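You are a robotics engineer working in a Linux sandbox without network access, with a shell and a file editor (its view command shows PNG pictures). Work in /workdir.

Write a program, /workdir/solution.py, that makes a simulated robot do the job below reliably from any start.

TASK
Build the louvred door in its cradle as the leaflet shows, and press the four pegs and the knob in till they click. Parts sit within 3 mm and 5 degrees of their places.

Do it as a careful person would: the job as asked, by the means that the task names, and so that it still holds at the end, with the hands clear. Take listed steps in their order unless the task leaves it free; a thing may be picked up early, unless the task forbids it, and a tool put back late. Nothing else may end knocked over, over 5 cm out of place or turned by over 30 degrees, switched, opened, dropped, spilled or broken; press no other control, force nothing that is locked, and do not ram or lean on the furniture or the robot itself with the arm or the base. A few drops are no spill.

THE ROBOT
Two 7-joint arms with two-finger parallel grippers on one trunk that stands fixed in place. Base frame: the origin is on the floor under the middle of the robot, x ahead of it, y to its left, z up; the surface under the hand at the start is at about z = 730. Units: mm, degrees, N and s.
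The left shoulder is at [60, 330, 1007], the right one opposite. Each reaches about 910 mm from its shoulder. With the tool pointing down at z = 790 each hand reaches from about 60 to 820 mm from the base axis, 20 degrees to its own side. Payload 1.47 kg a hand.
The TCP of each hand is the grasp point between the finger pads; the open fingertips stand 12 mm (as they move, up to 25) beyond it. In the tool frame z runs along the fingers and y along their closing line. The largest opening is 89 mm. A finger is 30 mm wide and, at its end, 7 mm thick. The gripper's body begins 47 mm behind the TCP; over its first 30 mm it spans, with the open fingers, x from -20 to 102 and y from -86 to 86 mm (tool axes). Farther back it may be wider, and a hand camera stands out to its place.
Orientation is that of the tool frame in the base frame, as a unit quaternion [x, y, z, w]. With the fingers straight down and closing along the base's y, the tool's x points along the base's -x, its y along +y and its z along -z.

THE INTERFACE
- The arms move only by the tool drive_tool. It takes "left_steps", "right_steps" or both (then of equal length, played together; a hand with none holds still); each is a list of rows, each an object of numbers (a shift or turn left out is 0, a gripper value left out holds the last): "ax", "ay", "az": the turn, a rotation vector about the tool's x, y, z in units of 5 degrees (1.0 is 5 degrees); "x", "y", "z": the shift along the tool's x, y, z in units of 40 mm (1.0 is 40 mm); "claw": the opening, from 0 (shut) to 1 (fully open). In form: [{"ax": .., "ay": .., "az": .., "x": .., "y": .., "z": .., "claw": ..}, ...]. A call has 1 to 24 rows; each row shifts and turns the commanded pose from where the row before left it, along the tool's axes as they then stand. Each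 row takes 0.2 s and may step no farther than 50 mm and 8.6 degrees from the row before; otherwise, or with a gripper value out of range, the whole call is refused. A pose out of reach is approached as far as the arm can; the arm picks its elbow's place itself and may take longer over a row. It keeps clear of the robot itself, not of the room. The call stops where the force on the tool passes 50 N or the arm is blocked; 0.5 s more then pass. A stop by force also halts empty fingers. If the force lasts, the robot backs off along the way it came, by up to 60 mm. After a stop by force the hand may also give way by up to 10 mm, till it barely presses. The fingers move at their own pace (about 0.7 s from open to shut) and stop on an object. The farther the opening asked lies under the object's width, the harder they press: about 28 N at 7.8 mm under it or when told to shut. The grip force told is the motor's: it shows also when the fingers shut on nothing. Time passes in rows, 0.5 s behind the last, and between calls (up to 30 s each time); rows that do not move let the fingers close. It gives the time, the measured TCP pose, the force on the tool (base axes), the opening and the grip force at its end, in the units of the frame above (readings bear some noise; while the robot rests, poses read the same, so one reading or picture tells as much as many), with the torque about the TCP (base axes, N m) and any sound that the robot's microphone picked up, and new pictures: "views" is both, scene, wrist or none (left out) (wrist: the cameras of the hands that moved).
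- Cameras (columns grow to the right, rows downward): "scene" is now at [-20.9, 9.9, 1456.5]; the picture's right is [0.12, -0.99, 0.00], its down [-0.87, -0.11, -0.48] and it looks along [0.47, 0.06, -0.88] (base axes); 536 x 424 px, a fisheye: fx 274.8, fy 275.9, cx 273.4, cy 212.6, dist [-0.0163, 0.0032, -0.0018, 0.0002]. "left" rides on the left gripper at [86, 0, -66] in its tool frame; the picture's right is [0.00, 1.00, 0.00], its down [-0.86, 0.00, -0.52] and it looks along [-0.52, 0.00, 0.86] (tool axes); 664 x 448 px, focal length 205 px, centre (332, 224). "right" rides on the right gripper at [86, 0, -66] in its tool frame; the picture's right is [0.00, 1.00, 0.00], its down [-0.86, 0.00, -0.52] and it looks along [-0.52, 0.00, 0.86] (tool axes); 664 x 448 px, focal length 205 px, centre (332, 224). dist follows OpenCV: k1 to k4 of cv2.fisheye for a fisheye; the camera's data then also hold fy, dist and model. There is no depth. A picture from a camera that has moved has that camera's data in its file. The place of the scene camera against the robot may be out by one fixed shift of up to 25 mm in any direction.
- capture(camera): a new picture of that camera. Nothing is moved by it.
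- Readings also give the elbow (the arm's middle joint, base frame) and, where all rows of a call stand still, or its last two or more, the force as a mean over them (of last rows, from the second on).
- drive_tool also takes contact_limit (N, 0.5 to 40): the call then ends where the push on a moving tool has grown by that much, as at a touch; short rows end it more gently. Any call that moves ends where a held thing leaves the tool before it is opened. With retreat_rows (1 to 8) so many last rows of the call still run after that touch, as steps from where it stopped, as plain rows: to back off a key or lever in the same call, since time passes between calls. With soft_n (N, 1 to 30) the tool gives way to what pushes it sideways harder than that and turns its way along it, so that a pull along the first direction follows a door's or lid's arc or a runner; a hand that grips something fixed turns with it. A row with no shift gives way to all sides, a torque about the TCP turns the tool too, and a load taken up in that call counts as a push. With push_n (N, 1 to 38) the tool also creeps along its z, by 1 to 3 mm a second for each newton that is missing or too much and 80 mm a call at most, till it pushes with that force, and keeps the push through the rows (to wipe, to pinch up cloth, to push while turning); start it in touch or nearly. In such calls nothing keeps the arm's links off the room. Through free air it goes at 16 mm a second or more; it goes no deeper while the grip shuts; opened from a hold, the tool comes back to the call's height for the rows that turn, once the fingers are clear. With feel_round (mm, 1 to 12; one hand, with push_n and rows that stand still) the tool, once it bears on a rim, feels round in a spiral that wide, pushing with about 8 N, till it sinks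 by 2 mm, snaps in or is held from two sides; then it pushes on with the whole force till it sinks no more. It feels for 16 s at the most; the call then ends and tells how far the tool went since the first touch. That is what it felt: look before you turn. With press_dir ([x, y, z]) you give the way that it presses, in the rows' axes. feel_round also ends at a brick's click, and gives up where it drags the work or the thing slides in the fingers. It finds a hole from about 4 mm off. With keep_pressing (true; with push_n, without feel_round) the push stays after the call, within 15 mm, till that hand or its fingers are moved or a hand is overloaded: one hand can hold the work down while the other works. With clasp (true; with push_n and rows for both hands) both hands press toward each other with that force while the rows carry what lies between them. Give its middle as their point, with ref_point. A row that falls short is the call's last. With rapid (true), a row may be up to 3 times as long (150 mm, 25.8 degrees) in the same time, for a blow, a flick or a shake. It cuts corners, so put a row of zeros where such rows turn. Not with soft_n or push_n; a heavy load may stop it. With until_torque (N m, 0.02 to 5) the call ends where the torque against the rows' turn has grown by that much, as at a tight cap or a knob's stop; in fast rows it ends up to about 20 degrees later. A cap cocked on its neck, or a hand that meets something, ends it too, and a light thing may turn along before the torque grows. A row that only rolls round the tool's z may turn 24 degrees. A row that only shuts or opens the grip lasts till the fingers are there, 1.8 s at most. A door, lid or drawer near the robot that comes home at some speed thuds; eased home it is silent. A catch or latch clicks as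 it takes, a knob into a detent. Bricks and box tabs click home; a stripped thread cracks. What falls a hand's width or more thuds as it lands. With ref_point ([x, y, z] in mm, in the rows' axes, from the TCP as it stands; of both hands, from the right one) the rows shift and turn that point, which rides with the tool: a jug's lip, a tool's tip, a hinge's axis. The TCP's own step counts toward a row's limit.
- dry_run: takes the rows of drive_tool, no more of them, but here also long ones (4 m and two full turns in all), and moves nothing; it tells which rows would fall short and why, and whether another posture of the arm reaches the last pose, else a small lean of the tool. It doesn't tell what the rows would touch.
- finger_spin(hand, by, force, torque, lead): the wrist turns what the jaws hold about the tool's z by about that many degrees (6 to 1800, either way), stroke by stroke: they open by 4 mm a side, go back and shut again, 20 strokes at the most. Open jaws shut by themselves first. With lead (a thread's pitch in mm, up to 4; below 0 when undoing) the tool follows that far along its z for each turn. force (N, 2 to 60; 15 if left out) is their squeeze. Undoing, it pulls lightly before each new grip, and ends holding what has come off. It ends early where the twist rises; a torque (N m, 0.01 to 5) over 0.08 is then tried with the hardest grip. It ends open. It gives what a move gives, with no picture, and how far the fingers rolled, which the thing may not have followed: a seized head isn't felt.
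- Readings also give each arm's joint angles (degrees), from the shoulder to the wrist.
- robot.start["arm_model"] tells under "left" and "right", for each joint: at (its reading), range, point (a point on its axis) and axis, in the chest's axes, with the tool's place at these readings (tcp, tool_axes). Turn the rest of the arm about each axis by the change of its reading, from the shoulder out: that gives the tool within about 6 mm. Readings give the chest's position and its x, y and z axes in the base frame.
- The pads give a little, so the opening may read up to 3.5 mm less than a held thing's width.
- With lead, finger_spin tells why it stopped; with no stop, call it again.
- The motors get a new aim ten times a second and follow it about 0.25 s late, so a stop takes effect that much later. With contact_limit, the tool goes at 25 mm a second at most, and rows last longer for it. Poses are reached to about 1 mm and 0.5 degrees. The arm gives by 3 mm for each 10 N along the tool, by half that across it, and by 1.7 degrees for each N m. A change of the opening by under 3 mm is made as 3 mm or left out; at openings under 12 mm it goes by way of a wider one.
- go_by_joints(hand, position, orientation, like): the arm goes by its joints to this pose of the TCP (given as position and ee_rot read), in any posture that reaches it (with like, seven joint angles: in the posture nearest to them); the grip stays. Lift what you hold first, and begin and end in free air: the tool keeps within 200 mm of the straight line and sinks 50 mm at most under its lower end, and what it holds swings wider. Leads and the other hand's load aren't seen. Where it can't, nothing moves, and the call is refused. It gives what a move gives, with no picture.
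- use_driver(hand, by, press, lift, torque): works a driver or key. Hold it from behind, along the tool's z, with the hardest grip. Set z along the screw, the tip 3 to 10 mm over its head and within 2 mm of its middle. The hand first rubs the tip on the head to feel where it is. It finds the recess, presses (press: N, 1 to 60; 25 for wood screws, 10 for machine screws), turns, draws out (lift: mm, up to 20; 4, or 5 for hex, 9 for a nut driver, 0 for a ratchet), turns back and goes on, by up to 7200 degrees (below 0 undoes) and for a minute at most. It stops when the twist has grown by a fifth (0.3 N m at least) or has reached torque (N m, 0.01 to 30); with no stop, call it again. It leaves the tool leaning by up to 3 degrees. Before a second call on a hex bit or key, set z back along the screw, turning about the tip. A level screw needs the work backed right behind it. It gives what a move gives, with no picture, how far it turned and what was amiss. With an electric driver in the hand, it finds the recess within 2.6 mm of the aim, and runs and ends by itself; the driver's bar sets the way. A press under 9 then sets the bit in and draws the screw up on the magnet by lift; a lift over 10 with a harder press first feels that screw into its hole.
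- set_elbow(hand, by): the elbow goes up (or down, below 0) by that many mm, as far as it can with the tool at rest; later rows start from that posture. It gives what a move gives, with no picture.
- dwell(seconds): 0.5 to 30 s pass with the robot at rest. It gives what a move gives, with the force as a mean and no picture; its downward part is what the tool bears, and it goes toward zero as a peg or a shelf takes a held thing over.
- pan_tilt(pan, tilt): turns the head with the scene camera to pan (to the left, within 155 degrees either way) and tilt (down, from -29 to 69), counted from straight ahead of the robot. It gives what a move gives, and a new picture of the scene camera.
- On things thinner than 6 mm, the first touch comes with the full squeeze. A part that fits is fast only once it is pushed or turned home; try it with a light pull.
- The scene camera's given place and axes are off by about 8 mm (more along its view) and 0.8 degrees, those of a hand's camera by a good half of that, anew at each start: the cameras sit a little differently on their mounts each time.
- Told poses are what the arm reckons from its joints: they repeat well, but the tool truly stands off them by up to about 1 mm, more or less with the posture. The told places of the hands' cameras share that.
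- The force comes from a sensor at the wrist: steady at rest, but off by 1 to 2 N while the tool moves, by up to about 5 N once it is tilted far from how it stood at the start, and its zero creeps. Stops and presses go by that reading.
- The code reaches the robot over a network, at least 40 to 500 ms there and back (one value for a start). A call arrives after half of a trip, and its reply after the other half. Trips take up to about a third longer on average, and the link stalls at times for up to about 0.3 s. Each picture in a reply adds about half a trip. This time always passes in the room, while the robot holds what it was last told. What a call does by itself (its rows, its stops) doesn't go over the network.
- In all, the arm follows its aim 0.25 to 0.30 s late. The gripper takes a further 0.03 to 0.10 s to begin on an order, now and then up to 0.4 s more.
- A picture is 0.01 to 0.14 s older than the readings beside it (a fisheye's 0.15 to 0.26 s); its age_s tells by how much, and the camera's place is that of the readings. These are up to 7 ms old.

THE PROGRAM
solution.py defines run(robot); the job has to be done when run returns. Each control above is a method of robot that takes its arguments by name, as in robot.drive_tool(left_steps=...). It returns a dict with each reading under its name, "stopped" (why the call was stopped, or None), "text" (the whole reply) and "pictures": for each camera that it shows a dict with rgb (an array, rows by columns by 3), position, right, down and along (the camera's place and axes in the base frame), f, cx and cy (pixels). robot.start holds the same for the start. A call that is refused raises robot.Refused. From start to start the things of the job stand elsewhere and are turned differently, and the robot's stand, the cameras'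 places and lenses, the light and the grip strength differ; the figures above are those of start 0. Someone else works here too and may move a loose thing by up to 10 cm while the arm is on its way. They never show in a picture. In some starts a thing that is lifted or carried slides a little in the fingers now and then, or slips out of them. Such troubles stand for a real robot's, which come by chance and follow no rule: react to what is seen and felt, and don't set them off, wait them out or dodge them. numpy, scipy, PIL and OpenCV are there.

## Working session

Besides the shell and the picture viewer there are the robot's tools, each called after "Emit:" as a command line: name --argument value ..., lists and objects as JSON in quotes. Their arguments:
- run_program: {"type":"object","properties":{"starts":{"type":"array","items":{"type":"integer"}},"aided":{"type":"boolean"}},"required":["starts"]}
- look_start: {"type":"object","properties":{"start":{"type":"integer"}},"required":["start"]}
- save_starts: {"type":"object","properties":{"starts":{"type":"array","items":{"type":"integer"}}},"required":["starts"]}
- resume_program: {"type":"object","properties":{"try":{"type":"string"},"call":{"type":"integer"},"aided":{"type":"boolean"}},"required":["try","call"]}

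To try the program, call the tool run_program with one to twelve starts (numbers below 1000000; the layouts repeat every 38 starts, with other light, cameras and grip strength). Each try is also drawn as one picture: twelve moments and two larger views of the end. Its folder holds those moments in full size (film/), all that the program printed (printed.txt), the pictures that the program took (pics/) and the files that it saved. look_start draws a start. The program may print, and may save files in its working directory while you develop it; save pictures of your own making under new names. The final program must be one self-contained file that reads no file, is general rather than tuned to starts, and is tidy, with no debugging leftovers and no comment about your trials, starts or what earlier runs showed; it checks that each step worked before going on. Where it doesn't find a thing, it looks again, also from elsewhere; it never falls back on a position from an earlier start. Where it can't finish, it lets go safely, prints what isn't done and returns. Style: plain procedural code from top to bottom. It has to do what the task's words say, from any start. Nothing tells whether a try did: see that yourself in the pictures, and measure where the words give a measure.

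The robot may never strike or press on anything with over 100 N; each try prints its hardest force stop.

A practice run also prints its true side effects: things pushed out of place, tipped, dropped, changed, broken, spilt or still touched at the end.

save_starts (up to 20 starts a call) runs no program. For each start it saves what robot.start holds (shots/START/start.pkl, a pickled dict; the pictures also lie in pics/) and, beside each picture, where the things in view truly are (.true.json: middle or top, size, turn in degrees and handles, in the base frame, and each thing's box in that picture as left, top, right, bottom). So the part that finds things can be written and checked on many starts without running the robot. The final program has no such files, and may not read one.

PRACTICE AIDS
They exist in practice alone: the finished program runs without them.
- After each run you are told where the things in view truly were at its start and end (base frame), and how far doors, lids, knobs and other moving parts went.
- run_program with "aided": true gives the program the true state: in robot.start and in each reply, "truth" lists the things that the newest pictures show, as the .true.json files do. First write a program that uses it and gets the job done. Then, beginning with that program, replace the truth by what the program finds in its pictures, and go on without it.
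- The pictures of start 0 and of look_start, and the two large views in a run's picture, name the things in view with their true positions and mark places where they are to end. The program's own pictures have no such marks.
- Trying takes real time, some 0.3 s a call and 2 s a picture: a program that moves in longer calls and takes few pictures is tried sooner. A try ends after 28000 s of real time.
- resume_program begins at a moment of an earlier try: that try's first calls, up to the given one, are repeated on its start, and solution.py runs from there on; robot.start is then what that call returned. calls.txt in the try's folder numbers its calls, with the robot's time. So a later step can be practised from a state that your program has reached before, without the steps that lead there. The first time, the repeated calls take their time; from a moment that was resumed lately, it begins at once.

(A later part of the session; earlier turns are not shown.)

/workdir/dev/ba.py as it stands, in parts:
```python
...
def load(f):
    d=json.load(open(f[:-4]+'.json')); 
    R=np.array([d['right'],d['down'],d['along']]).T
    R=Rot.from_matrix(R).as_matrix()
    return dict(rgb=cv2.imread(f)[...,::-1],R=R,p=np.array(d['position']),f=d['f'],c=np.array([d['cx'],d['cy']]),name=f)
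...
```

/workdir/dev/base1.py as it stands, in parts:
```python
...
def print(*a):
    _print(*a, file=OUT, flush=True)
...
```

```bash
cd /workdir; ls dev runs | head -100; cat dev/base1.py
```

```text
dev:
ba.py
base0.py
base1.py
dump.py
e1.py
e2.py
e3.py
e4.py
e5.py
e6.py
m1.py
m2.py
m3.py
m4.py
m5.py
m6.py
sheet.py
sheet2.py
up.py
vis0.py
x_pic.pkl
x_tcp.pkl
xc.pkl
xr.pkl

runs:
002_start1
004_start0
005_start0
006_start0
007_start0
008_start0
009_start0
009_start1
009_start15
009_start17
009_start18
009_start19
009_start23
009_start30
009_start33
009_start35
009_start6
009_start7
import numpy as np, cv2, pickle, time
from scipy.spatial.transform import Rotation as Rot
np.set_printoptions(precision=2, suppress=True, linewidth=200)
OUT = open('out.txt', 'w')
_print = print
def print(*a):
    _print(*a, file=OUT, flush=True)
S = {}; CMD = {}; LOG = []
def pose(hand):
    r = S['r']
    return np.array(r[hand + '_position'], float), Rot.from_quat(r[hand + '_ee_rot']).as_matrix()
def begin(robot):
    S['r'] = robot.start; S['robot'] = robot
    for h in ('left', 'right'): CMD[h] = pose(h)
def extra(r):
    return [l.replace('the force on the tool changed by as much as was asked; the commanded pose now lies on the row\'s line, as far along as the tool got','TOUCH') for l in r['text'].split('\n') if not l.startswith(('left_', 'right_', 'chest', 'head', 'clock', 'left joints', 'right joints', 'stops so'))]
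def show(tag, hand):
    r = S['r']; q, Q = pose(hand); p, R = CMD[hand]
    print(f"{tag} t={r['clock']} {q} F={r[hand+'_force']} M={r[hand+'_moment']} w={r[hand+'_grip_width']}/{r[hand+'_finger_force']} dp={q-p} dr={np.degrees(Rot.from_matrix(Q@R.T).as_rotvec())}", *extra(r))
def rows_to(p0, R0, p1, R1, step=40., turn=8., claw=None):
    rv = Rot.from_matrix(R0.T @ R1).as_rotvec()
    n = int(max(1, np.ceil(np.linalg.norm(p1 - p0) / step), np.ceil(np.degrees(np.linalg.norm(rv)) / turn)))
    rows = []
    for i in range(n):
        R = R0 @ Rot.from_rotvec(rv * i / n).as_matrix()
        d = R.T @ (p1 - p0) / n / 40
        a = np.degrees(rv) / n / 5
        row = dict(x=d[0], y=d[1], z=d[2], ax=a[0], ay=a[1], az=a[2])
        if claw is not None: row['claw'] = claw
        rows.append({k: float(v) for k, v in row.items()})
    return rows
def move(hand, p, R=None, tag=None, rest=0, **kw):
    p0, R0 = CMD[hand]; p = np.array(p, float)
    if R is None: R = R0
    rk = {k: kw.pop(k) for k in ('step', 'turn', 'claw') if k in kw}
    rows = rows_to(p0, R0, p, R, **rk) + [{}] * rest
    CMD[hand] = p, R
    for i in range(0, len(rows), 24):
        r = S['r'] = S['robot'].drive_tool(**{hand + '_steps': rows[i:i + 24]}, **kw)
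        if r['stopped']: break
    if tag or r['stopped'] or extra(r): show(tag, hand)
    if r['stopped'] or 'measured one' in r['text'] or np.linalg.norm(pose(hand)[0] - p) > 5: CMD[hand] = pose(hand)
    return r
def rel(hand, d, **kw): return move(hand, CMD[hand][0] + d, **kw)
def claw(hand, w, tag=None):
    r = S['r'] = S['robot'].drive_tool(**{hand + '_steps': [dict(claw=w / 89)]})
    if tag: show(tag, hand)
def ori(yaw=0, pitch=0, roll=0):
    return Rot.from_euler('z', yaw, degrees=True).as_matrix() @ Rot.from_euler('y', -pitch, degrees=True).as_matrix() @ Rot.from_euler('x', roll, degrees=True).as_matrix() @ np.diag([-1., 1, -1])
CAM = np.array([86., 0, -66])
def snap(hand):
    c = S['robot'].capture(camera=hand)
    r = {k: v for k, v in S['r'].items() if k != 'pictures'}; r['truth'] = c.get('truth')
    LOG.append((hand, r, c['pictures'][hand])); print('pic', len(LOG) - 1, hand)
    pickle.dump(LOG, open('log.pkl', 'wb'))
def look(hand, c, R, **kw):
    move(hand, np.array(c, float) - R @ CAM, R, rest=2, **kw); snap(hand)
```

```bash
cd /workdir; cat dev/vis0.py; cat dev/e6.py; cat dev/up.py; cat dev/dump.py
```

```text
import numpy as np, cv2, pickle
from scipy.spatial.transform import Rotation as Rot
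from scipy.optimize import least_squares
np.set_printoptions(precision=2, suppress=True, linewidth=200)
def rv(v): return Rot.from_rotvec(np.radians(v)).as_matrix()
MR = np.array([[0,1,0],[-0.8565,0,-0.5161],[-0.5161,0,0.8565]]).T
MR = Rot.from_matrix(MR).as_matrix()
def mkview(h,r,p,src='pic'):
    Rc=Rot.from_matrix(np.array([p['right'],p['down'],p['along']]).T).as_matrix()
    Rt=Rc@MR.T
    pt=np.array(r[h+'_position']) if src=='tcp' else p['position']-Rt@np.array([86.5,0,-66])
    return dict(hand=h,rgb=p['rgb'],im=cv2.GaussianBlur(p['rgb'].astype(np.float32),(0,0),0.6),Rt=Rt,pt=pt,f=p['f'],c=np.array([p['cx'],p['cy']])-0.5,w=r[h+'_grip_width'],q=np.array(r[h+'_joint angles']))
def cam(v,m):
    return v['Rt']@MR@rv(m[3:6]), v['pt']+v['Rt']@(np.array([86.5,0,-66])+m[:3])
def proj(v,m,X):
    R,C=cam(v,m); Y=(X-C)@R
    return Y[...,:2]/Y[...,2:]*v['f']*(1+(m[6]/100 if len(m)>6 else 0))+v['c'],Y[...,2]
def box_edges(lo,hi):
    lo,hi=np.array(lo,float),np.array(hi,float); E=[]; I=np.eye(3)
    for k in range(3):
        i,j=(k+1)%3,(k+2)%3
        for si in (0,1):
            for sj in (0,1):
                a=lo.copy(); a[i]=(lo,hi)[si][i]; a[j]=(lo,hi)[sj][j]; b=a.copy(); b[k]=hi[k]
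                E.append([a,b,I[i]*(2*si-1),I[j]*(2*sj-1)])
    return E
def rim(P,n):
    P=np.array(P,float); n=np.array(n,float)
    return [[P[i-1],P[i],n,n] for i in range(len(P))]
def hidden(X,C,boxes):
    out=np.zeros(len(X),bool)
    for R,p,lo,hi in boxes:
        o=(C-p)@R; d=(X-C)@R; d=np.where(abs(d)<1e-9,1e-9,d)
        t1=(lo-o)/d; t2=(hi-o)/d
        tn=np.minimum(t1,t2).max(1); tf=np.maximum(t1,t2).min(1)
        out|=(tn<tf)&(tn<1)&(tf>0)
    return out
def grip_boxes(v):
    h=v['w']/2; B=[]
    for s in (-1,1):
        for lo,hi in (([-17,h-2,-50],[17,h+12,14+13*(1-h/44)]),([-21,h,-70],[21,h+32,-27+13*(1-h/44)])):
            lo,hi=np.array(lo,float),np.array(hi,float)
            if s<0: lo[1],hi[1]=-hi[1],-lo[1]
            B.append((v['Rt'],v['pt'],lo,hi))
    B.append((v['Rt'],v['pt'],np.array([-40,-60,-150.]),np.array([36,60,-55.])))
    return B
def search(v,uv,n,L):
    s=np.arange(-L-1,L+1.01,0.5); t=np.c_[-n[:,1],n[:,0]]
    pr=0
    for k in (-1,0,1):
        P=(uv[:,None]+s[None,:,None]*n[:,None]+k*t[:,None]).astype(np.float32)
        pr=pr+cv2.remap(v['im'],P[...,0],P[...,1],cv2.INTER_CUBIC,borderMode=cv2.BORDER_REPLICATE)/3
    g=np.linalg.norm(pr[:,2:]-pr[:,:-2],axis=2); s=s[1:-1]
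    pk=(g[:,1:-1]>=g[:,2:])&(g[:,1:-1]>g[:,:-2])
    sc=np.where(pk,np.sqrt(g[:,1:-1])*np.exp(-0.5*(s[1:-1]/(0.7*L))**2),0)
    j=sc.argmax(1)+1; i=np.arange(len(uv))
    a,b,c=g[i,j-1],g[i,j],g[i,j+1]
    off=s[j]+0.25*(a-c)/np.minimum(a-2*b+c,-1e-6)
    return off,np.where(sc.max(1)>0,b,0)
def fit(views,build,x0,Ls=(6,4,3,2,2),prior=None,step=3.,verbose=True,thr=6):
    """build(x,view_index)->(edges Nx4x3 world, boxes, mount)"""
    x=np.array(x0,float)
    for L in Ls:
        obs=[]
        for k,v in enumerate(views):
            E,B,m=build(x,k); R,C=cam(v,m)
            ln=np.linalg.norm(E[:,1]-E[:,0],axis=1); cnt=np.maximum(1,(ln/step).astype(int))
            e=np.repeat(np.arange(len(E)),cnt); t=np.concatenate([(np.arange(c)+0.5+0.3*(c>1))/(c+0.6*(c>1)) for c in cnt])
            X=E[e,0]+t[:,None]*(E[e,1]-E[e,0]); d=C-X; d/=np.linalg.norm(d,axis=1)[:,None]
            f1,f2=np.sum(d*E[e,2],1),np.sum(d*E[e,3],1)
            uv,z=proj(v,m,X)
            ok=(np.maximum(f1,f2)>0.12)&(z>20)&(uv[:,0]>5)&(uv[:,0]<658)&(uv[:,1]>5)&(uv[:,1]<442)
            ok&=~hidden(X,C,[(a,b,lo+0.4,hi-0.4) for a,b,lo,hi in B]+(grip_boxes(v) if v.get('mask',1) else []))
            e,t,X,uv=e[ok],t[ok],X[ok],uv[ok]
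            if not len(e): obs.append(None); continue
            T=proj(v,m,X+(E[e,1]-E[e,0])/ln[e,None]*0.1)[0]-uv; T/=np.linalg.norm(T,axis=1)[:,None]
            n=np.c_[-T[:,1],T[:,0]]
            off,g=search(v,uv,n,L); ok=g>thr
            v['pts']=(uv,uv+off[:,None]*n,ok)
            obs.append((e[ok],t[ok],(uv+off[:,None]*n)[ok],n[ok],np.minimum(1,g[ok]/25)))
        def res(x):
            out=[]
            for k,(v,o) in enumerate(zip(views,obs)):
                if o is None: continue
                E,B,m=build(x,k); e,t,q,n,w=o
                out.append(w*np.sum((proj(v,m,E[e,0]+t[:,None]*(E[e,1]-E[e,0]))[0]-q)*n,1))
            return out
        pr=(lambda x:(x-x0)/prior*0.3) if prior is not None else (lambda x:(x-x0)*1e-3)
        r=least_squares(lambda x:np.concatenate(res(x)+[pr(x)]),x,loss='cauchy',f_scale=0.15*L,max_nfev=8,diff_step=None)
        x=r.x
    if verbose: print('med',[round(float(np.median(abs(a))),2) for a in res(x) if len(a)], 'n',len(r.fun))
    return x
def draw(v,E,B,m,sc=2,col=(0,255,0)):
    im=cv2.resize(v['rgb'][...,::-1],None,fx=sc,fy=sc,interpolation=cv2.INTER_CUBIC)
    R,C=cam(v,m)
    for a,b,n1,n2 in E:
        t=np.linspace(0,1,max(2,int(np.linalg.norm(b-a)/2)))[:,None]; X=a+t*(b-a); d=C-X
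        ok=(np.maximum(d@n1,d@n2)>0)&~hidden(X,C,[(a,b,lo+0.4,hi-0.4) for a,b,lo,hi in B]+(grip_boxes(v) if v.get('mask',1) else []))
        uv,z=proj(v,m,X)
        for q in uv[ok&(z>10)]:
            x,y=np.round((q+0.5)*sc-0.5).astype(int)
            if 0<=x<im.shape[1] and 0<=y<im.shape[0]: im[y,x]=col
    return im
def place(E,B,R,p):
    E=np.array(E,float)@R.T; E[:,:2]+=p
    return E,[(R,np.array(p,float),np.array(lo,float),np.array(hi,float)) for lo,hi in B]
def ortho(v,m,o,ax,ay,xr,yr,sc):
    xs=np.arange(xr[0],xr[1],1/sc)+0.5/sc; ys=np.arange(yr[0],yr[1],1/sc)+0.5/sc
    X=o+xs[None,:,None]*ax+ys[:,None,None]*ay
    uv,z=proj(v,m,X); uv=uv.astype(np.float32)
    return cv2.remap(v['rgb'],uv[...,0],uv[...,1],cv2.INTER_CUBIC)[...,::-1].copy()
def grid(im,xr,yr,sc,d=10):
    im=cv2.copyMakeBorder(im,14,0,34,0,cv2.BORDER_CONSTANT)
    for x in np.arange(np.ceil(xr[0]/d)*d,xr[1],d):
        u=int(34+(x-xr[0])*sc); cv2.line(im,(u,10),(u,18),(0,255,255)); cv2.putText(im,str(int(x)),(u-10,9),0,0.33,(255,255,255))
        for y in np.arange(np.ceil(yr[0]/d)*d,yr[1],d): cv2.circle(im,(u,int(14+(y-yr[0])*sc)),1,(255,255,0),-1)
    for y in np.arange(np.ceil(yr[0]/d)*d,yr[1],d):
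        u=int(14+(y-yr[0])*sc); cv2.putText(im,str(int(y)),(0,u+4),0,0.33,(255,255,255))
    return im
def run(robot):
    begin(robot)
    for h, s in (('right', -1), ('left', 1)):
        p = CMD[h][0].copy(); p[2] = 1100
        move(h, p, claw=0)
        move(h, [330, 430 * s, 1100], ori(60 * s), tag='park'); print(S['r'][h + '_joint angles'])
    for c, yaw in (((300, 330), 25), ((300, 130), 25), ((450, 130), 25), ((450, 330), 25), ((430, 120), 90), ((560, 200), 160)):
        look('left', c + (1100,), ori(yaw, -15)); print(S['r']['left_joint angles'])
    move('left', [330, 430, 1100], ori(60), tag='park')
    for c, yaw in (((280, -240), -25), ((280, -20), -25), ((470, -20), -25), ((470, -240), -25), ((400, 0), -90), ((560, -100), -160)):
        look('right', c + (1100,), ori(yaw, -15)); print(S['r']['right_joint angles'])
import cv2, sys, numpy as np
# up.py out scale rot file[:x0,y0,x1,y1] ...
out, sc, rot = sys.argv[1], float(sys.argv[2]), int(sys.argv[3])
ims=[]
for a in sys.argv[4:]:
    f,*c=a.split(':')
    im=cv2.imread(f)
    if c:
        x0,y0,x1,y1=map(int,c[0].split(',')); im=im[y0:y1,x0:x1]
    if rot: im=im[::-1,::-1]
    ims.append(cv2.resize(im,None,fx=sc,fy=sc,interpolation=cv2.INTER_CUBIC))
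w=max(i.shape[1] for i in ims); h=max(i.shape[0] for i in ims)
ims=[cv2.copyMakeBorder(i,0,h-i.shape[0],0,w-i.shape[1],cv2.BORDER_CONSTANT) for i in ims]
nc=max(1,min(len(ims),1700//w))
while len(ims)%nc: ims.append(np.zeros_like(ims[0]))
cv2.imwrite(out,np.vstack([np.hstack(ims[i:i+nc]) for i in range(0,len(ims),nc)]))
import pickle,sys,cv2,numpy as np
L=pickle.load(open(sys.argv[1],'rb'))
import os
os.makedirs('viz/d',exist_ok=True)
for i,(h,r,p) in enumerate(L): cv2.imwrite(f'viz/d/{i}.png',p['rgb'][...,::-1])
```

View /workdir/start0/pics/000_scene.png

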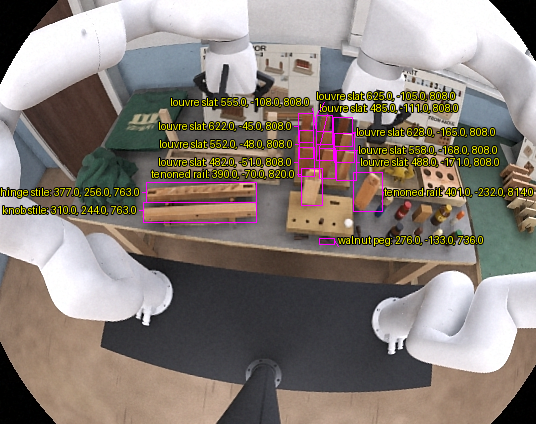

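```bash
cd /workdir; python3 dev/dump.py runs/009_start0/log.pkl; python3 dev/up.py viz/a.png 0.85 1 viz/d/{0,1,2,3,4,5}.png; python3 dev/up.py viz/b.png 0.85 1 viz/d/{6,7,8,9,10,11}.png; cat dev/m4.py | head -80; cat runs/009_start0/out.txt | head -40
```

```text
exec(open('dev/m3.py').read().split("if __name__")[0])
m=np.array(x0[:6])
def tri(*obs):
    A=np.zeros((3,3)); b=np.zeros(3)
    for k,uv in obs:
        Rc,C=cam(views[k],m); d=Rc@np.r_[(np.array(uv)-views[k]['c'])/205.3,1]; d/=np.linalg.norm(d); M=np.eye(3)-np.outer(d,d); A+=M; b+=M@C
    return np.linalg.solve(A,b)
print('front right top',tri((0,(175,228)),(1,(255,226)),(6,(518,128)),(10,(44,341))))
print('front left top',tri((0,(453,230)),(1,(541,237)),(6,(190,124)),(10,(609,348))))
print('base front right',tri((0,(192,212)),(1,(263,206)),(10,(108,287))))
print('base front left',tri((0,(443,214)),(1,(520,214)),(10,(548,295))))
print('post right top',tri((0,(12,400)),(1,(219,428))), tri((0,(578,408)),(5,(15,330))))
x=np.array(x0,float)
for n,v in dict(cx=500,cy=215,cz=791,ol=187,il=171,iw=16,bl=192,bx0=-44,bx1=80,px0=15,px1=35,py0=145,py1=170,pz=955).items(): x[names.index(n)]=v
x=fit(views,build,x,Ls=(8,6,5,4,3,2,2),thr=4)
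print({n:round(float(v),2) for n,v in zip(names,x)})
pickle.dump(x,open('dev/xc.pkl','wb'))
cv2.imwrite('viz/a.png',np.vstack([np.hstack([draw(views[k],*build(x,k),sc=1) for k in ks]) for ks in ((0,1),(6,5),(10,15))]))
park t=4.6 [ 329.7 -429.3 1100.1] F=[0.2, -0.3, 0.0] M=[0.03, 0.03, 0.02] w=0.0/22.5 dp=[-0.3  0.7  0.1] dr=[ 0.07  0.35 -0.1 ]
[31.2, -46.1, -31.0, 125.7, -21.7, 95.8, -113.6]
park t=8.3 [ 330.   430.3 1100. ] F=[0.3, -0.4, -0.1] M=[0.07, 0.03, 0.01] w=0.0/22.3 dp=[0.  0.3 0. ] dr=[-0.24 -0.27  0.  ]
[15.2, -41.1, -22.8, 126.7, -14.5, 91.8, -122.9]
pic 0 left
[30.6, -26.8, -32.5, 129.0, -7.2, 87.9, -151.0]
pic 1 left
[41.2, -18.2, -16.5, 126.2, 6.6, 81.1, -130.5]
pic 2 left
[36.1, 10.8, -22.2, 95.7, 13.3, 86.3, -143.4]
pic 3 left
[21.6, 7.7, -29.9, 99.3, 8.0, 88.4, -164.6]
pic 4 left
[31.7, -19.6, -16.0, 130.0, 9.9, 65.0, -77.3]
pic 5 left
[16.7, -15.8, -3.4, 130.0, 1.0, 51.0, -7.1]
park t=28.7 [ 329.8  429.4 1099.8] F=[0.2, -0.4, 0.1] M=[0.07, 0.02, 0.0] w=0.0/22.8 dp=[-0.2 -0.6 -0.2] dr=[0.1  0.06 0.1 ]
pic 6 right
[51.0, -34.5, -35.6, 133.1, -8.3, 86.6, -131.3]
pic 7 right
[63.6, -11.4, -23.9, 120.0, 9.4, 77.0, -117.2]
pic 8 right
[49.8, 25.5, -32.4, 78.4, 23.7, 91.3, -138.1]
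pic 9 right
[40.0, 13.4, -41.1, 94.5, 14.8, 89.6, -158.3]
pic 10 right
[54.9, -16.3, -20.9, 127.8, 7.6, 59.4, -59.2]
pic 11 right
[39.1, -9.5, -12.3, 123.7, -4.9, 50.9, 9.1]
```

View /workdir/viz/a.png

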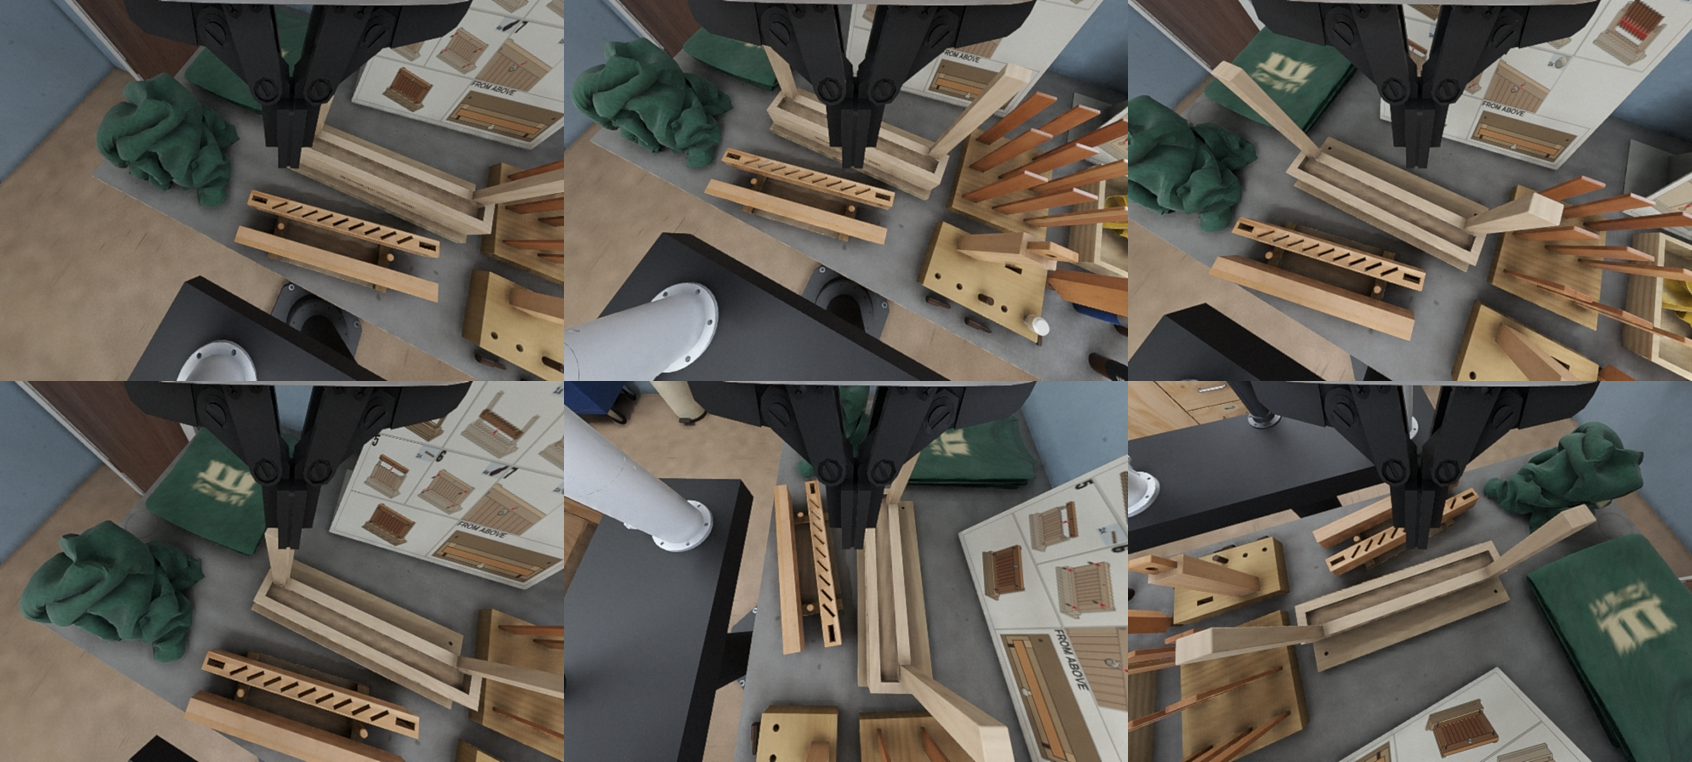

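View /workdir/viz/b.png

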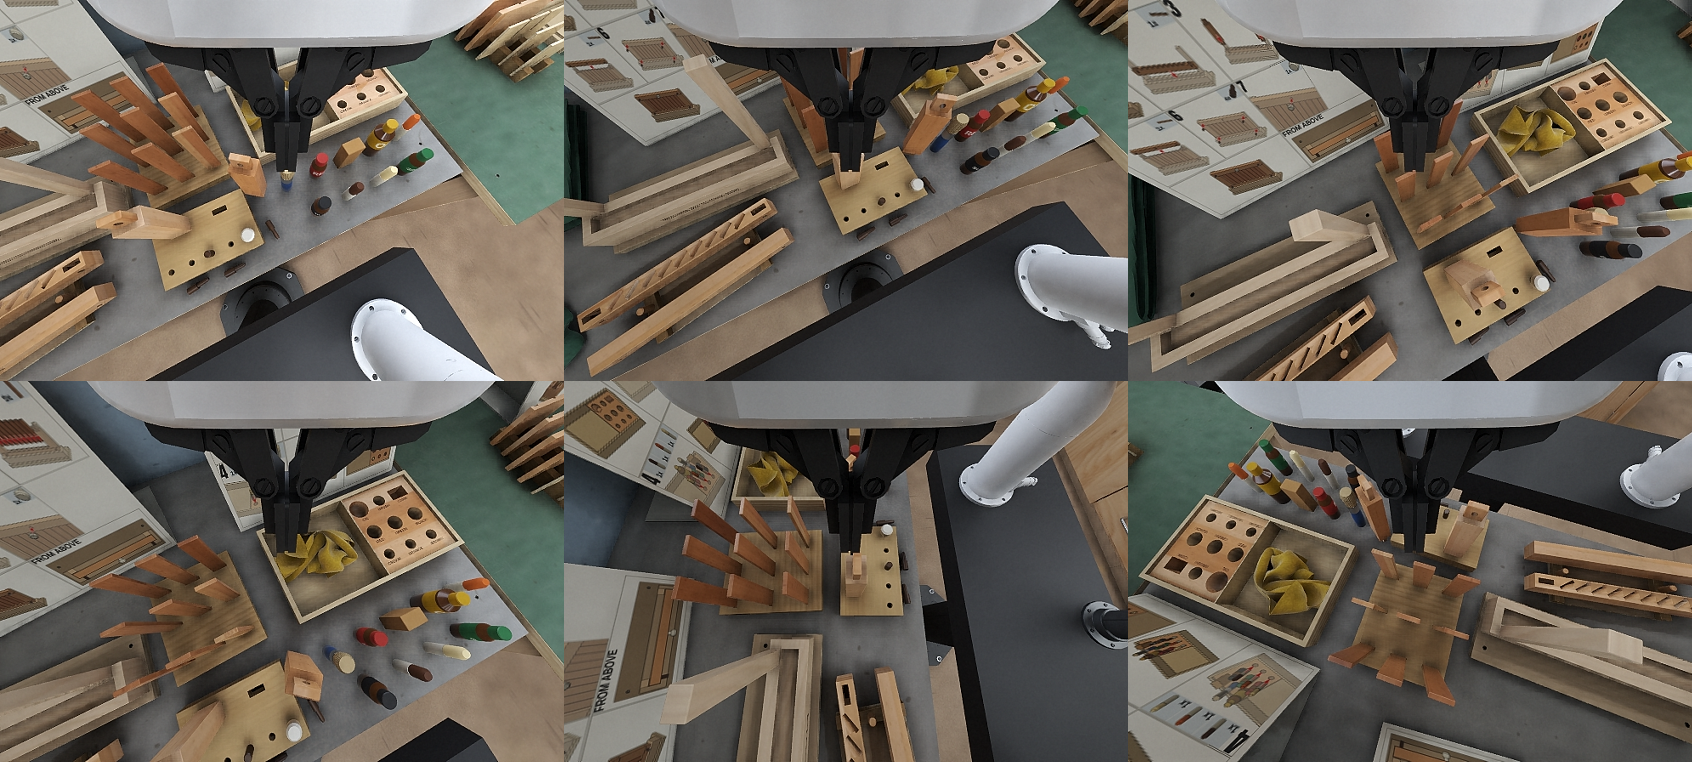

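```bash
cd /workdir; cat dev/e5.py; tail -8 runs/008_start0/calls.txt; tail -5 runs/008_start0/out.txt 2>/dev/null || tail -5 runs/008_start0/printed.txt; cat dev/m3.py; cat dev/m6.py; python3 - <<'E'
import pickle
L=pickle.load(open('runs/009_start0/log.pkl','rb'))
for t in L[7][1]['truth']: print(t)
E
```

```text
def feel(h, tag, push=10, r=3, **kw):
    S['r'] = S['robot'].drive_tool(**{h + '_steps': [{}]}, push_n=push, feel_round=r, **kw)
    show(tag, h); CMD[h] = pose(h)
def run(robot):
    begin(robot); h = 'left'
    move(h, [376.9, 255.1, 960], ori(60), claw=0.55)
    move(h, [376.9, 255.1, 830], ori(99.9))
    move(h, [376.9, 255.1, 786], rest=2)
    claw(h, 0)
    rel(h, [0, 0, 60], step=15)
    c = np.array([495.0, 209.8, 835.])
    move(h, c + [-15, 0, 8], ori(89.85), step=20)
    for d in ([-1.5, 0, 0], [1.5, 1, 0], [0, -2, 0], [0, 2, 0], [0, 0, 0.5], [-1, 1, -0.5], [0, 0, 0]):
        move(h, c + np.r_[d[:2], 0], ori(89.85 + d[2]), rest=2, tag=f'over {d}')
        feel(h, '  feel')
        if d != [0, 0, 0]:
            p = CMD[h][0].copy(); p[2] = 840; move(h, p, step=10, tag='  up')
    snap(h)
    claw(h, 45, 'open')
    rel(h, [0, 0, 100], rest=2); snap(h)
    move(h, [420, 330, 1060], ori(45), claw=1, rest=2); snap(h)
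25 64.3 s drive_tool
26 75.8 s drive_tool
27 76.0 s capture
28 77.2 s drive_tool
29 79.0 s drive_tool
30 79.2 s capture
31 81.7 s drive_tool
32 82.0 s capture
  feel t=75.8 [491.  209.7 817.6] F=[0.1, 0.1, 0.5] M=[0.08, 0.01, 0.04] w=28.0/28.3 dp=[ -4.   -0.1 -17.4] dr=[-0.73 -0.24 -0.01] the left tool went since the first touch: [-4.1, -0.2, -1.3] stopped in row 1 (left hand): it sank and bears again, or is held from two sides; the commanded pose is now the measured one
pic 0 left
open t=77.2 [490.9 209.7 817.6] F=[0.1, -0.1, 0.1] M=[0.03, 0.03, 0.01] w=44.8/0.0 dp=[-0.1  0.   0. ] dr=[0.08 0.08 0.16]
pic 1 left
pic 2 left
import sys; sys.path.insert(0,'dev')
from vis0 import *
L=pickle.load(open('runs/005_start0/log.pkl','rb'))
views=[mkview(*l,'tcp') for l in L[:17]]
def rect(c,l,w,a,z):
    u=np.array([-np.sin(np.radians(a)),np.cos(np.radians(a)),0]); n=np.array([u[1],-u[0],0]); c=np.array([0,c,z])
    return rim([c+u*l/2+n*w/2,c+u*l/2-n*w/2,c-u*l/2-n*w/2,c-u*l/2+n*w/2],[0,0,1])
def circ(c,r,k=12):
    t=np.arange(k)*2*np.pi/k; r=r/np.cos(np.pi/k)**0.5
    return rim(np.c_[np.full(k,c[0]),c[1]+r*np.cos(t),c[2]+r*np.sin(t)],[-1,0,0])
names='mx my mz rx ry rz  hx hy hz hyaw kx ky kz kyaw  pitch sl sw sa mp ml mw hy1 hz1 hr kz1 kz2 kr  cx cy cz cyaw ol ow0 ow1 il iw bz bl bx0 bx1 px0 px1 py0 py1 pz  T H Ln'.split()
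x0=[-5.5,3.3,5,-.4,0,-.5, 377,255.5,765,10,310,243.6,764.6,10, 28,29.5,5.4,35,150,28,10,150,5,4,-5,0,4, 501,221,790,0, 180,-31,31,165,16, 742,185,-46,70, 16,36,145,165,960, 14,17,170]
def build(x,k):
    d=dict(zip(names,x)); g=lambda s:[d[n] for n in s.split()]
    bx=([-d['T'],-d['Ln'],-d['H']],[d['T'],d['Ln'],d['H']])
    E=box_edges(*bx); K=list(E)
    for i in range(9): E+=rect((i-4)*d['pitch'],d['sl'],d['sw'],d['sa'],d['H'])
    for s in (-1,1):
        E+=rect(s*d['mp'],d['ml'],d['mw'],0,d['H'])+circ([-14,s*d['hy1'],d['hz1']],d['hr']); K+=circ([-14,s*d['hy1'],d['kz1']],d['hr'])
    K+=circ([-14,0,d['kz2']],d['kr'])
    E1,B1=place(E,[bx],rv([0,0,d['hyaw']]),g('hx hy hz')); E2,B2=place(K,[bx],rv([0,0,d['kyaw']]),g('kx ky kz'))
    z=d['cz']; bs=[([d['ow0'],-d['ol'],d['bz']],[d['ow1'],d['ol'],z]),([d['bx0'],-d['bl'],732],[d['bx1'],d['bl'],d['bz']]),([d['px0'],d['py0'],z],[d['px1'],d['py1'],d['pz']]),([d['px0'],-d['py1'],z],[d['px1'],-d['py0'],d['pz']])]
    C=sum([box_edges(*b) for b in bs],[])+rect(0,2*d['il'],2*d['iw'],0,z)
    E3,B3=place(C,bs,rv([0,0,d['cyaw']]),[d['cx'],d['cy'],0])
    return np.concatenate([E1,E2,E3]),B1+B2+B3,x[:6]
if __name__=='__main__':
    x=np.array(x0,float)
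    cv2.imwrite('viz/a.png',np.vstack([np.hstack([draw(views[k],*build(x,k),sc=1) for k in ks]) for ks in ((0,1),(6,5),(10,4))]))
import sys; sys.path.insert(0,'dev')
from vis0 import *
L=pickle.load(open('runs/006_start0/log.pkl','rb'))
views=[mkview(*l,'tcp') for l in L[:9]]
def rect(c,l,w,z): return rim([[c[0]+a*w/2,c[1]+b*l/2,z] for a,b in ((1,1),(1,-1),(-1,-1),(-1,1))],[0,0,1])
def circ(c,r,ax,s=1,k=12):
    t=np.arange(k)*2*np.pi/k; r=r/np.cos(np.pi/k)**0.5; I=np.eye(3)
    return rim(np.array(c)+r*np.cos(t)[:,None]*I[(ax+1)%3]+r*np.sin(t)[:,None]*I[(ax+2)%3],s*I[ax])
P=dict(mx=0,my=4,mz=0,rx=0,ry=.5,rz=0,sx=555,sy=-108,sz=808.5,syaw=3,sw=15,st=3,sl=72.5,px=70,py=60,bx0=-100,bx1=100,by=80,bz=756,
 r1x=390,r1y=-70,r1z=820,r1a=0,r2x=401,r2y=-232,r2z=814,r2a=-37,rb=62,rl=84,tw=14,tt=5,rw=20,rt=14,hz=74,hr=4,
 kx0=297,kx1=415,ky0=-205,ky1=-15,kz=760,h0=-34,hp=38,hx=320,phr=4)
names=list(P)
def build(x,k):
    d=dict(zip(names,x)); g=lambda s:[d[n] for n in s.split()]
    bs=[([i*d['px']-d['st'],j*d['py']-d['sw'],d['bz']-d['sz']],[i*d['px']+d['st'],j*d['py']+d['sw'],d['sl']]) for i in (-1,0,1) for j in (-1,0,1)]
    bs=[(np.add(a,[0,0,d['sz']]),np.add(b,[0,0,d['sz']])) for a,b in bs]+[([d['bx0'],-d['by'],730],[d['bx1'],d['by'],d['bz']])]
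    E,B=place(sum([box_edges(*b) for b in bs],[]),bs,rv([0,0,d['syaw']]),[d['sx'],d['sy'],0]); E=[E]
    bs=[([-d['rt'],-d['rw'],-d['rb']],[d['rt'],d['rw'],d['rb']]),([-d['tt'],-d['tw'],d['rb']],[d['tt'],d['tw'],d['rl']]),([-d['tt'],-d['tw'],-d['rl']],[d['tt'],d['tw'],-d['rb']])]
    R=sum([box_edges(*b) for b in bs],[])+sum([circ([s*d['tt'],0,t*d['hz']],d['hr'],0,s) for s in (-1,1) for t in (-1,1)],[])
    for n in '12':
        e,b=place(R,bs,rv([0,0,d[f'r{n}a']]),g(f'r{n}x r{n}y r{n}z')); E.append(e); B+=b
    bs=[([d['kx0'],d['ky0'],730],[d['kx1'],d['ky1'],d['kz']])]
    e,b=place(box_edges(*bs[0])+rect([390,-150],28,10,d['kz'])+sum([circ([d['hx'],d['h0']-i*d['hp'],d['kz']],d['phr'],2) for i in (0,1,3)],[]),bs,np.eye(3),[0,0,0]); E.append(e); B+=b
    return np.concatenate(E),B,x[:6]
x=np.array(list(P.values()),float)
pr=np.array([5 if not n.startswith(('b','k')) else 30 for n in names],float)
x=fit(views,build,x,Ls=(8,6,5,4,3,2,2),thr=4,prior=pr)
print({n:round(float(v),2) for n,v in zip(names,x)})
pickle.dump(x,open('dev/xr.pkl','wb'))
cv2.imwrite('viz/a.png',np.vstack([np.hstack([draw(views[k],*build(x,k),sc=1) for k in ks]) for ks in ((0,1),(4,5),(7,8))]))
{'name': 'hinge stile', 'centre': [377.0, 256.0, 763.0], 'size': [340.0, 34.0, 28.0], 'yaw': -80.0, 'tilt': 90, 'foot_top_z': [746.0, 780.0]}
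{'name': 'knob stile', 'centre': [310.0, 244.0, 763.0], 'size': [340.0, 34.0, 28.0], 'yaw': -80.0, 'tilt': 90, 'foot_top_z': [746.0, 780.0]}
{'name': 'tenoned rail', 'centre': [390.0, -70.0, 820.0], 'size': [40.0, 28.0, 168.0], 'yaw': -90.0, 'tilt': 0, 'foot_top_z': [736.0, 904.0]}
{'name': 'tenoned rail', 'centre': [401.0, -232.0, 814.0], 'size': [40.0, 28.0, 168.0], 'yaw': -127.0, 'tilt': 0, 'foot_top_z': [730.0, 898.0]}
{'name': 'louvre slat', 'centre': [482.0, -51.0, 808.0], 'size': [30.0, 6.0, 145.0], 'yaw': -87.0, 'tilt': 0, 'foot_top_z': [736.0, 881.0]}
{'name': 'louvre slat', 'centre': [485.0, -111.0, 808.0], 'size': [30.0, 6.0, 145.0], 'yaw': -87.0, 'tilt': 0, 'foot_top_z': [736.0, 881.0]}
{'name': 'louvre slat', 'centre': [488.0, -171.0, 808.0], 'size': [30.0, 6.0, 145.0], 'yaw': -87.0, 'tilt': 0, 'foot_top_z': [736.0, 881.0]}
{'name': 'louvre slat', 'centre': [552.0, -48.0, 808.0], 'size': [30.0, 6.0, 145.0], 'yaw': -87.0, 'tilt': 0, 'foot_top_z': [736.0, 881.0]}
{'name': 'louvre slat', 'centre': [555.0, -108.0, 808.0], 'size': [30.0, 6.0, 145.0], 'yaw': -87.0, 'tilt': 0, 'foot_top_z': [736.0, 881.0]}
{'name': 'louvre slat', 'centre': [558.0, -168.0, 808.0], 'size': [30.0, 6.0, 145.0], 'yaw': -87.0, 'tilt': 0, 'foot_top_z': [736.0, 881.0]}
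{'name': 'louvre slat', 'centre': [622.0, -45.0, 808.0], 'size': [30.0, 6.0, 145.0], 'yaw': -87.0, 'tilt': 0, 'foot_top_z': [736.0, 881.0]}
{'name': 'louvre slat', 'centre': [625.0, -105.0, 808.0], 'size': [30.0, 6.0, 145.0], 'yaw': -87.0, 'tilt': 0, 'foot_top_z': [736.0, 881.0]}
{'name': 'louvre slat', 'centre': [628.0, -165.0, 808.0], 'size': [30.0, 6.0, 145.0], 'yaw': -87.0, 'tilt': 0, 'foot_top_z': [736.0, 881.0]}
{'name': 'walnut peg', 'centre': [276.0, -133.0, 736.0], 'size': [12.0, 12.0, 42.0], 'yaw': -87.0, 'tilt': 90, 'foot_top_z': [730.0, 742.0]}
{'name': 'walnut peg', 'centre': [279.0, -60.0, 736.0], 'size': [12.0, 12.0, 42.0], 'yaw': -83.0, 'tilt': 90, 'foot_top_z': [730.0, 742.0]}
{'name': 'walnut peg', 'centre': [320.0, -110.0, 759.0], 'size': [12.0, 12.0, 42.0], 'yaw': 90.0, 'tilt': 0, 'foot_top_z': [738.0, 780.0]}
```

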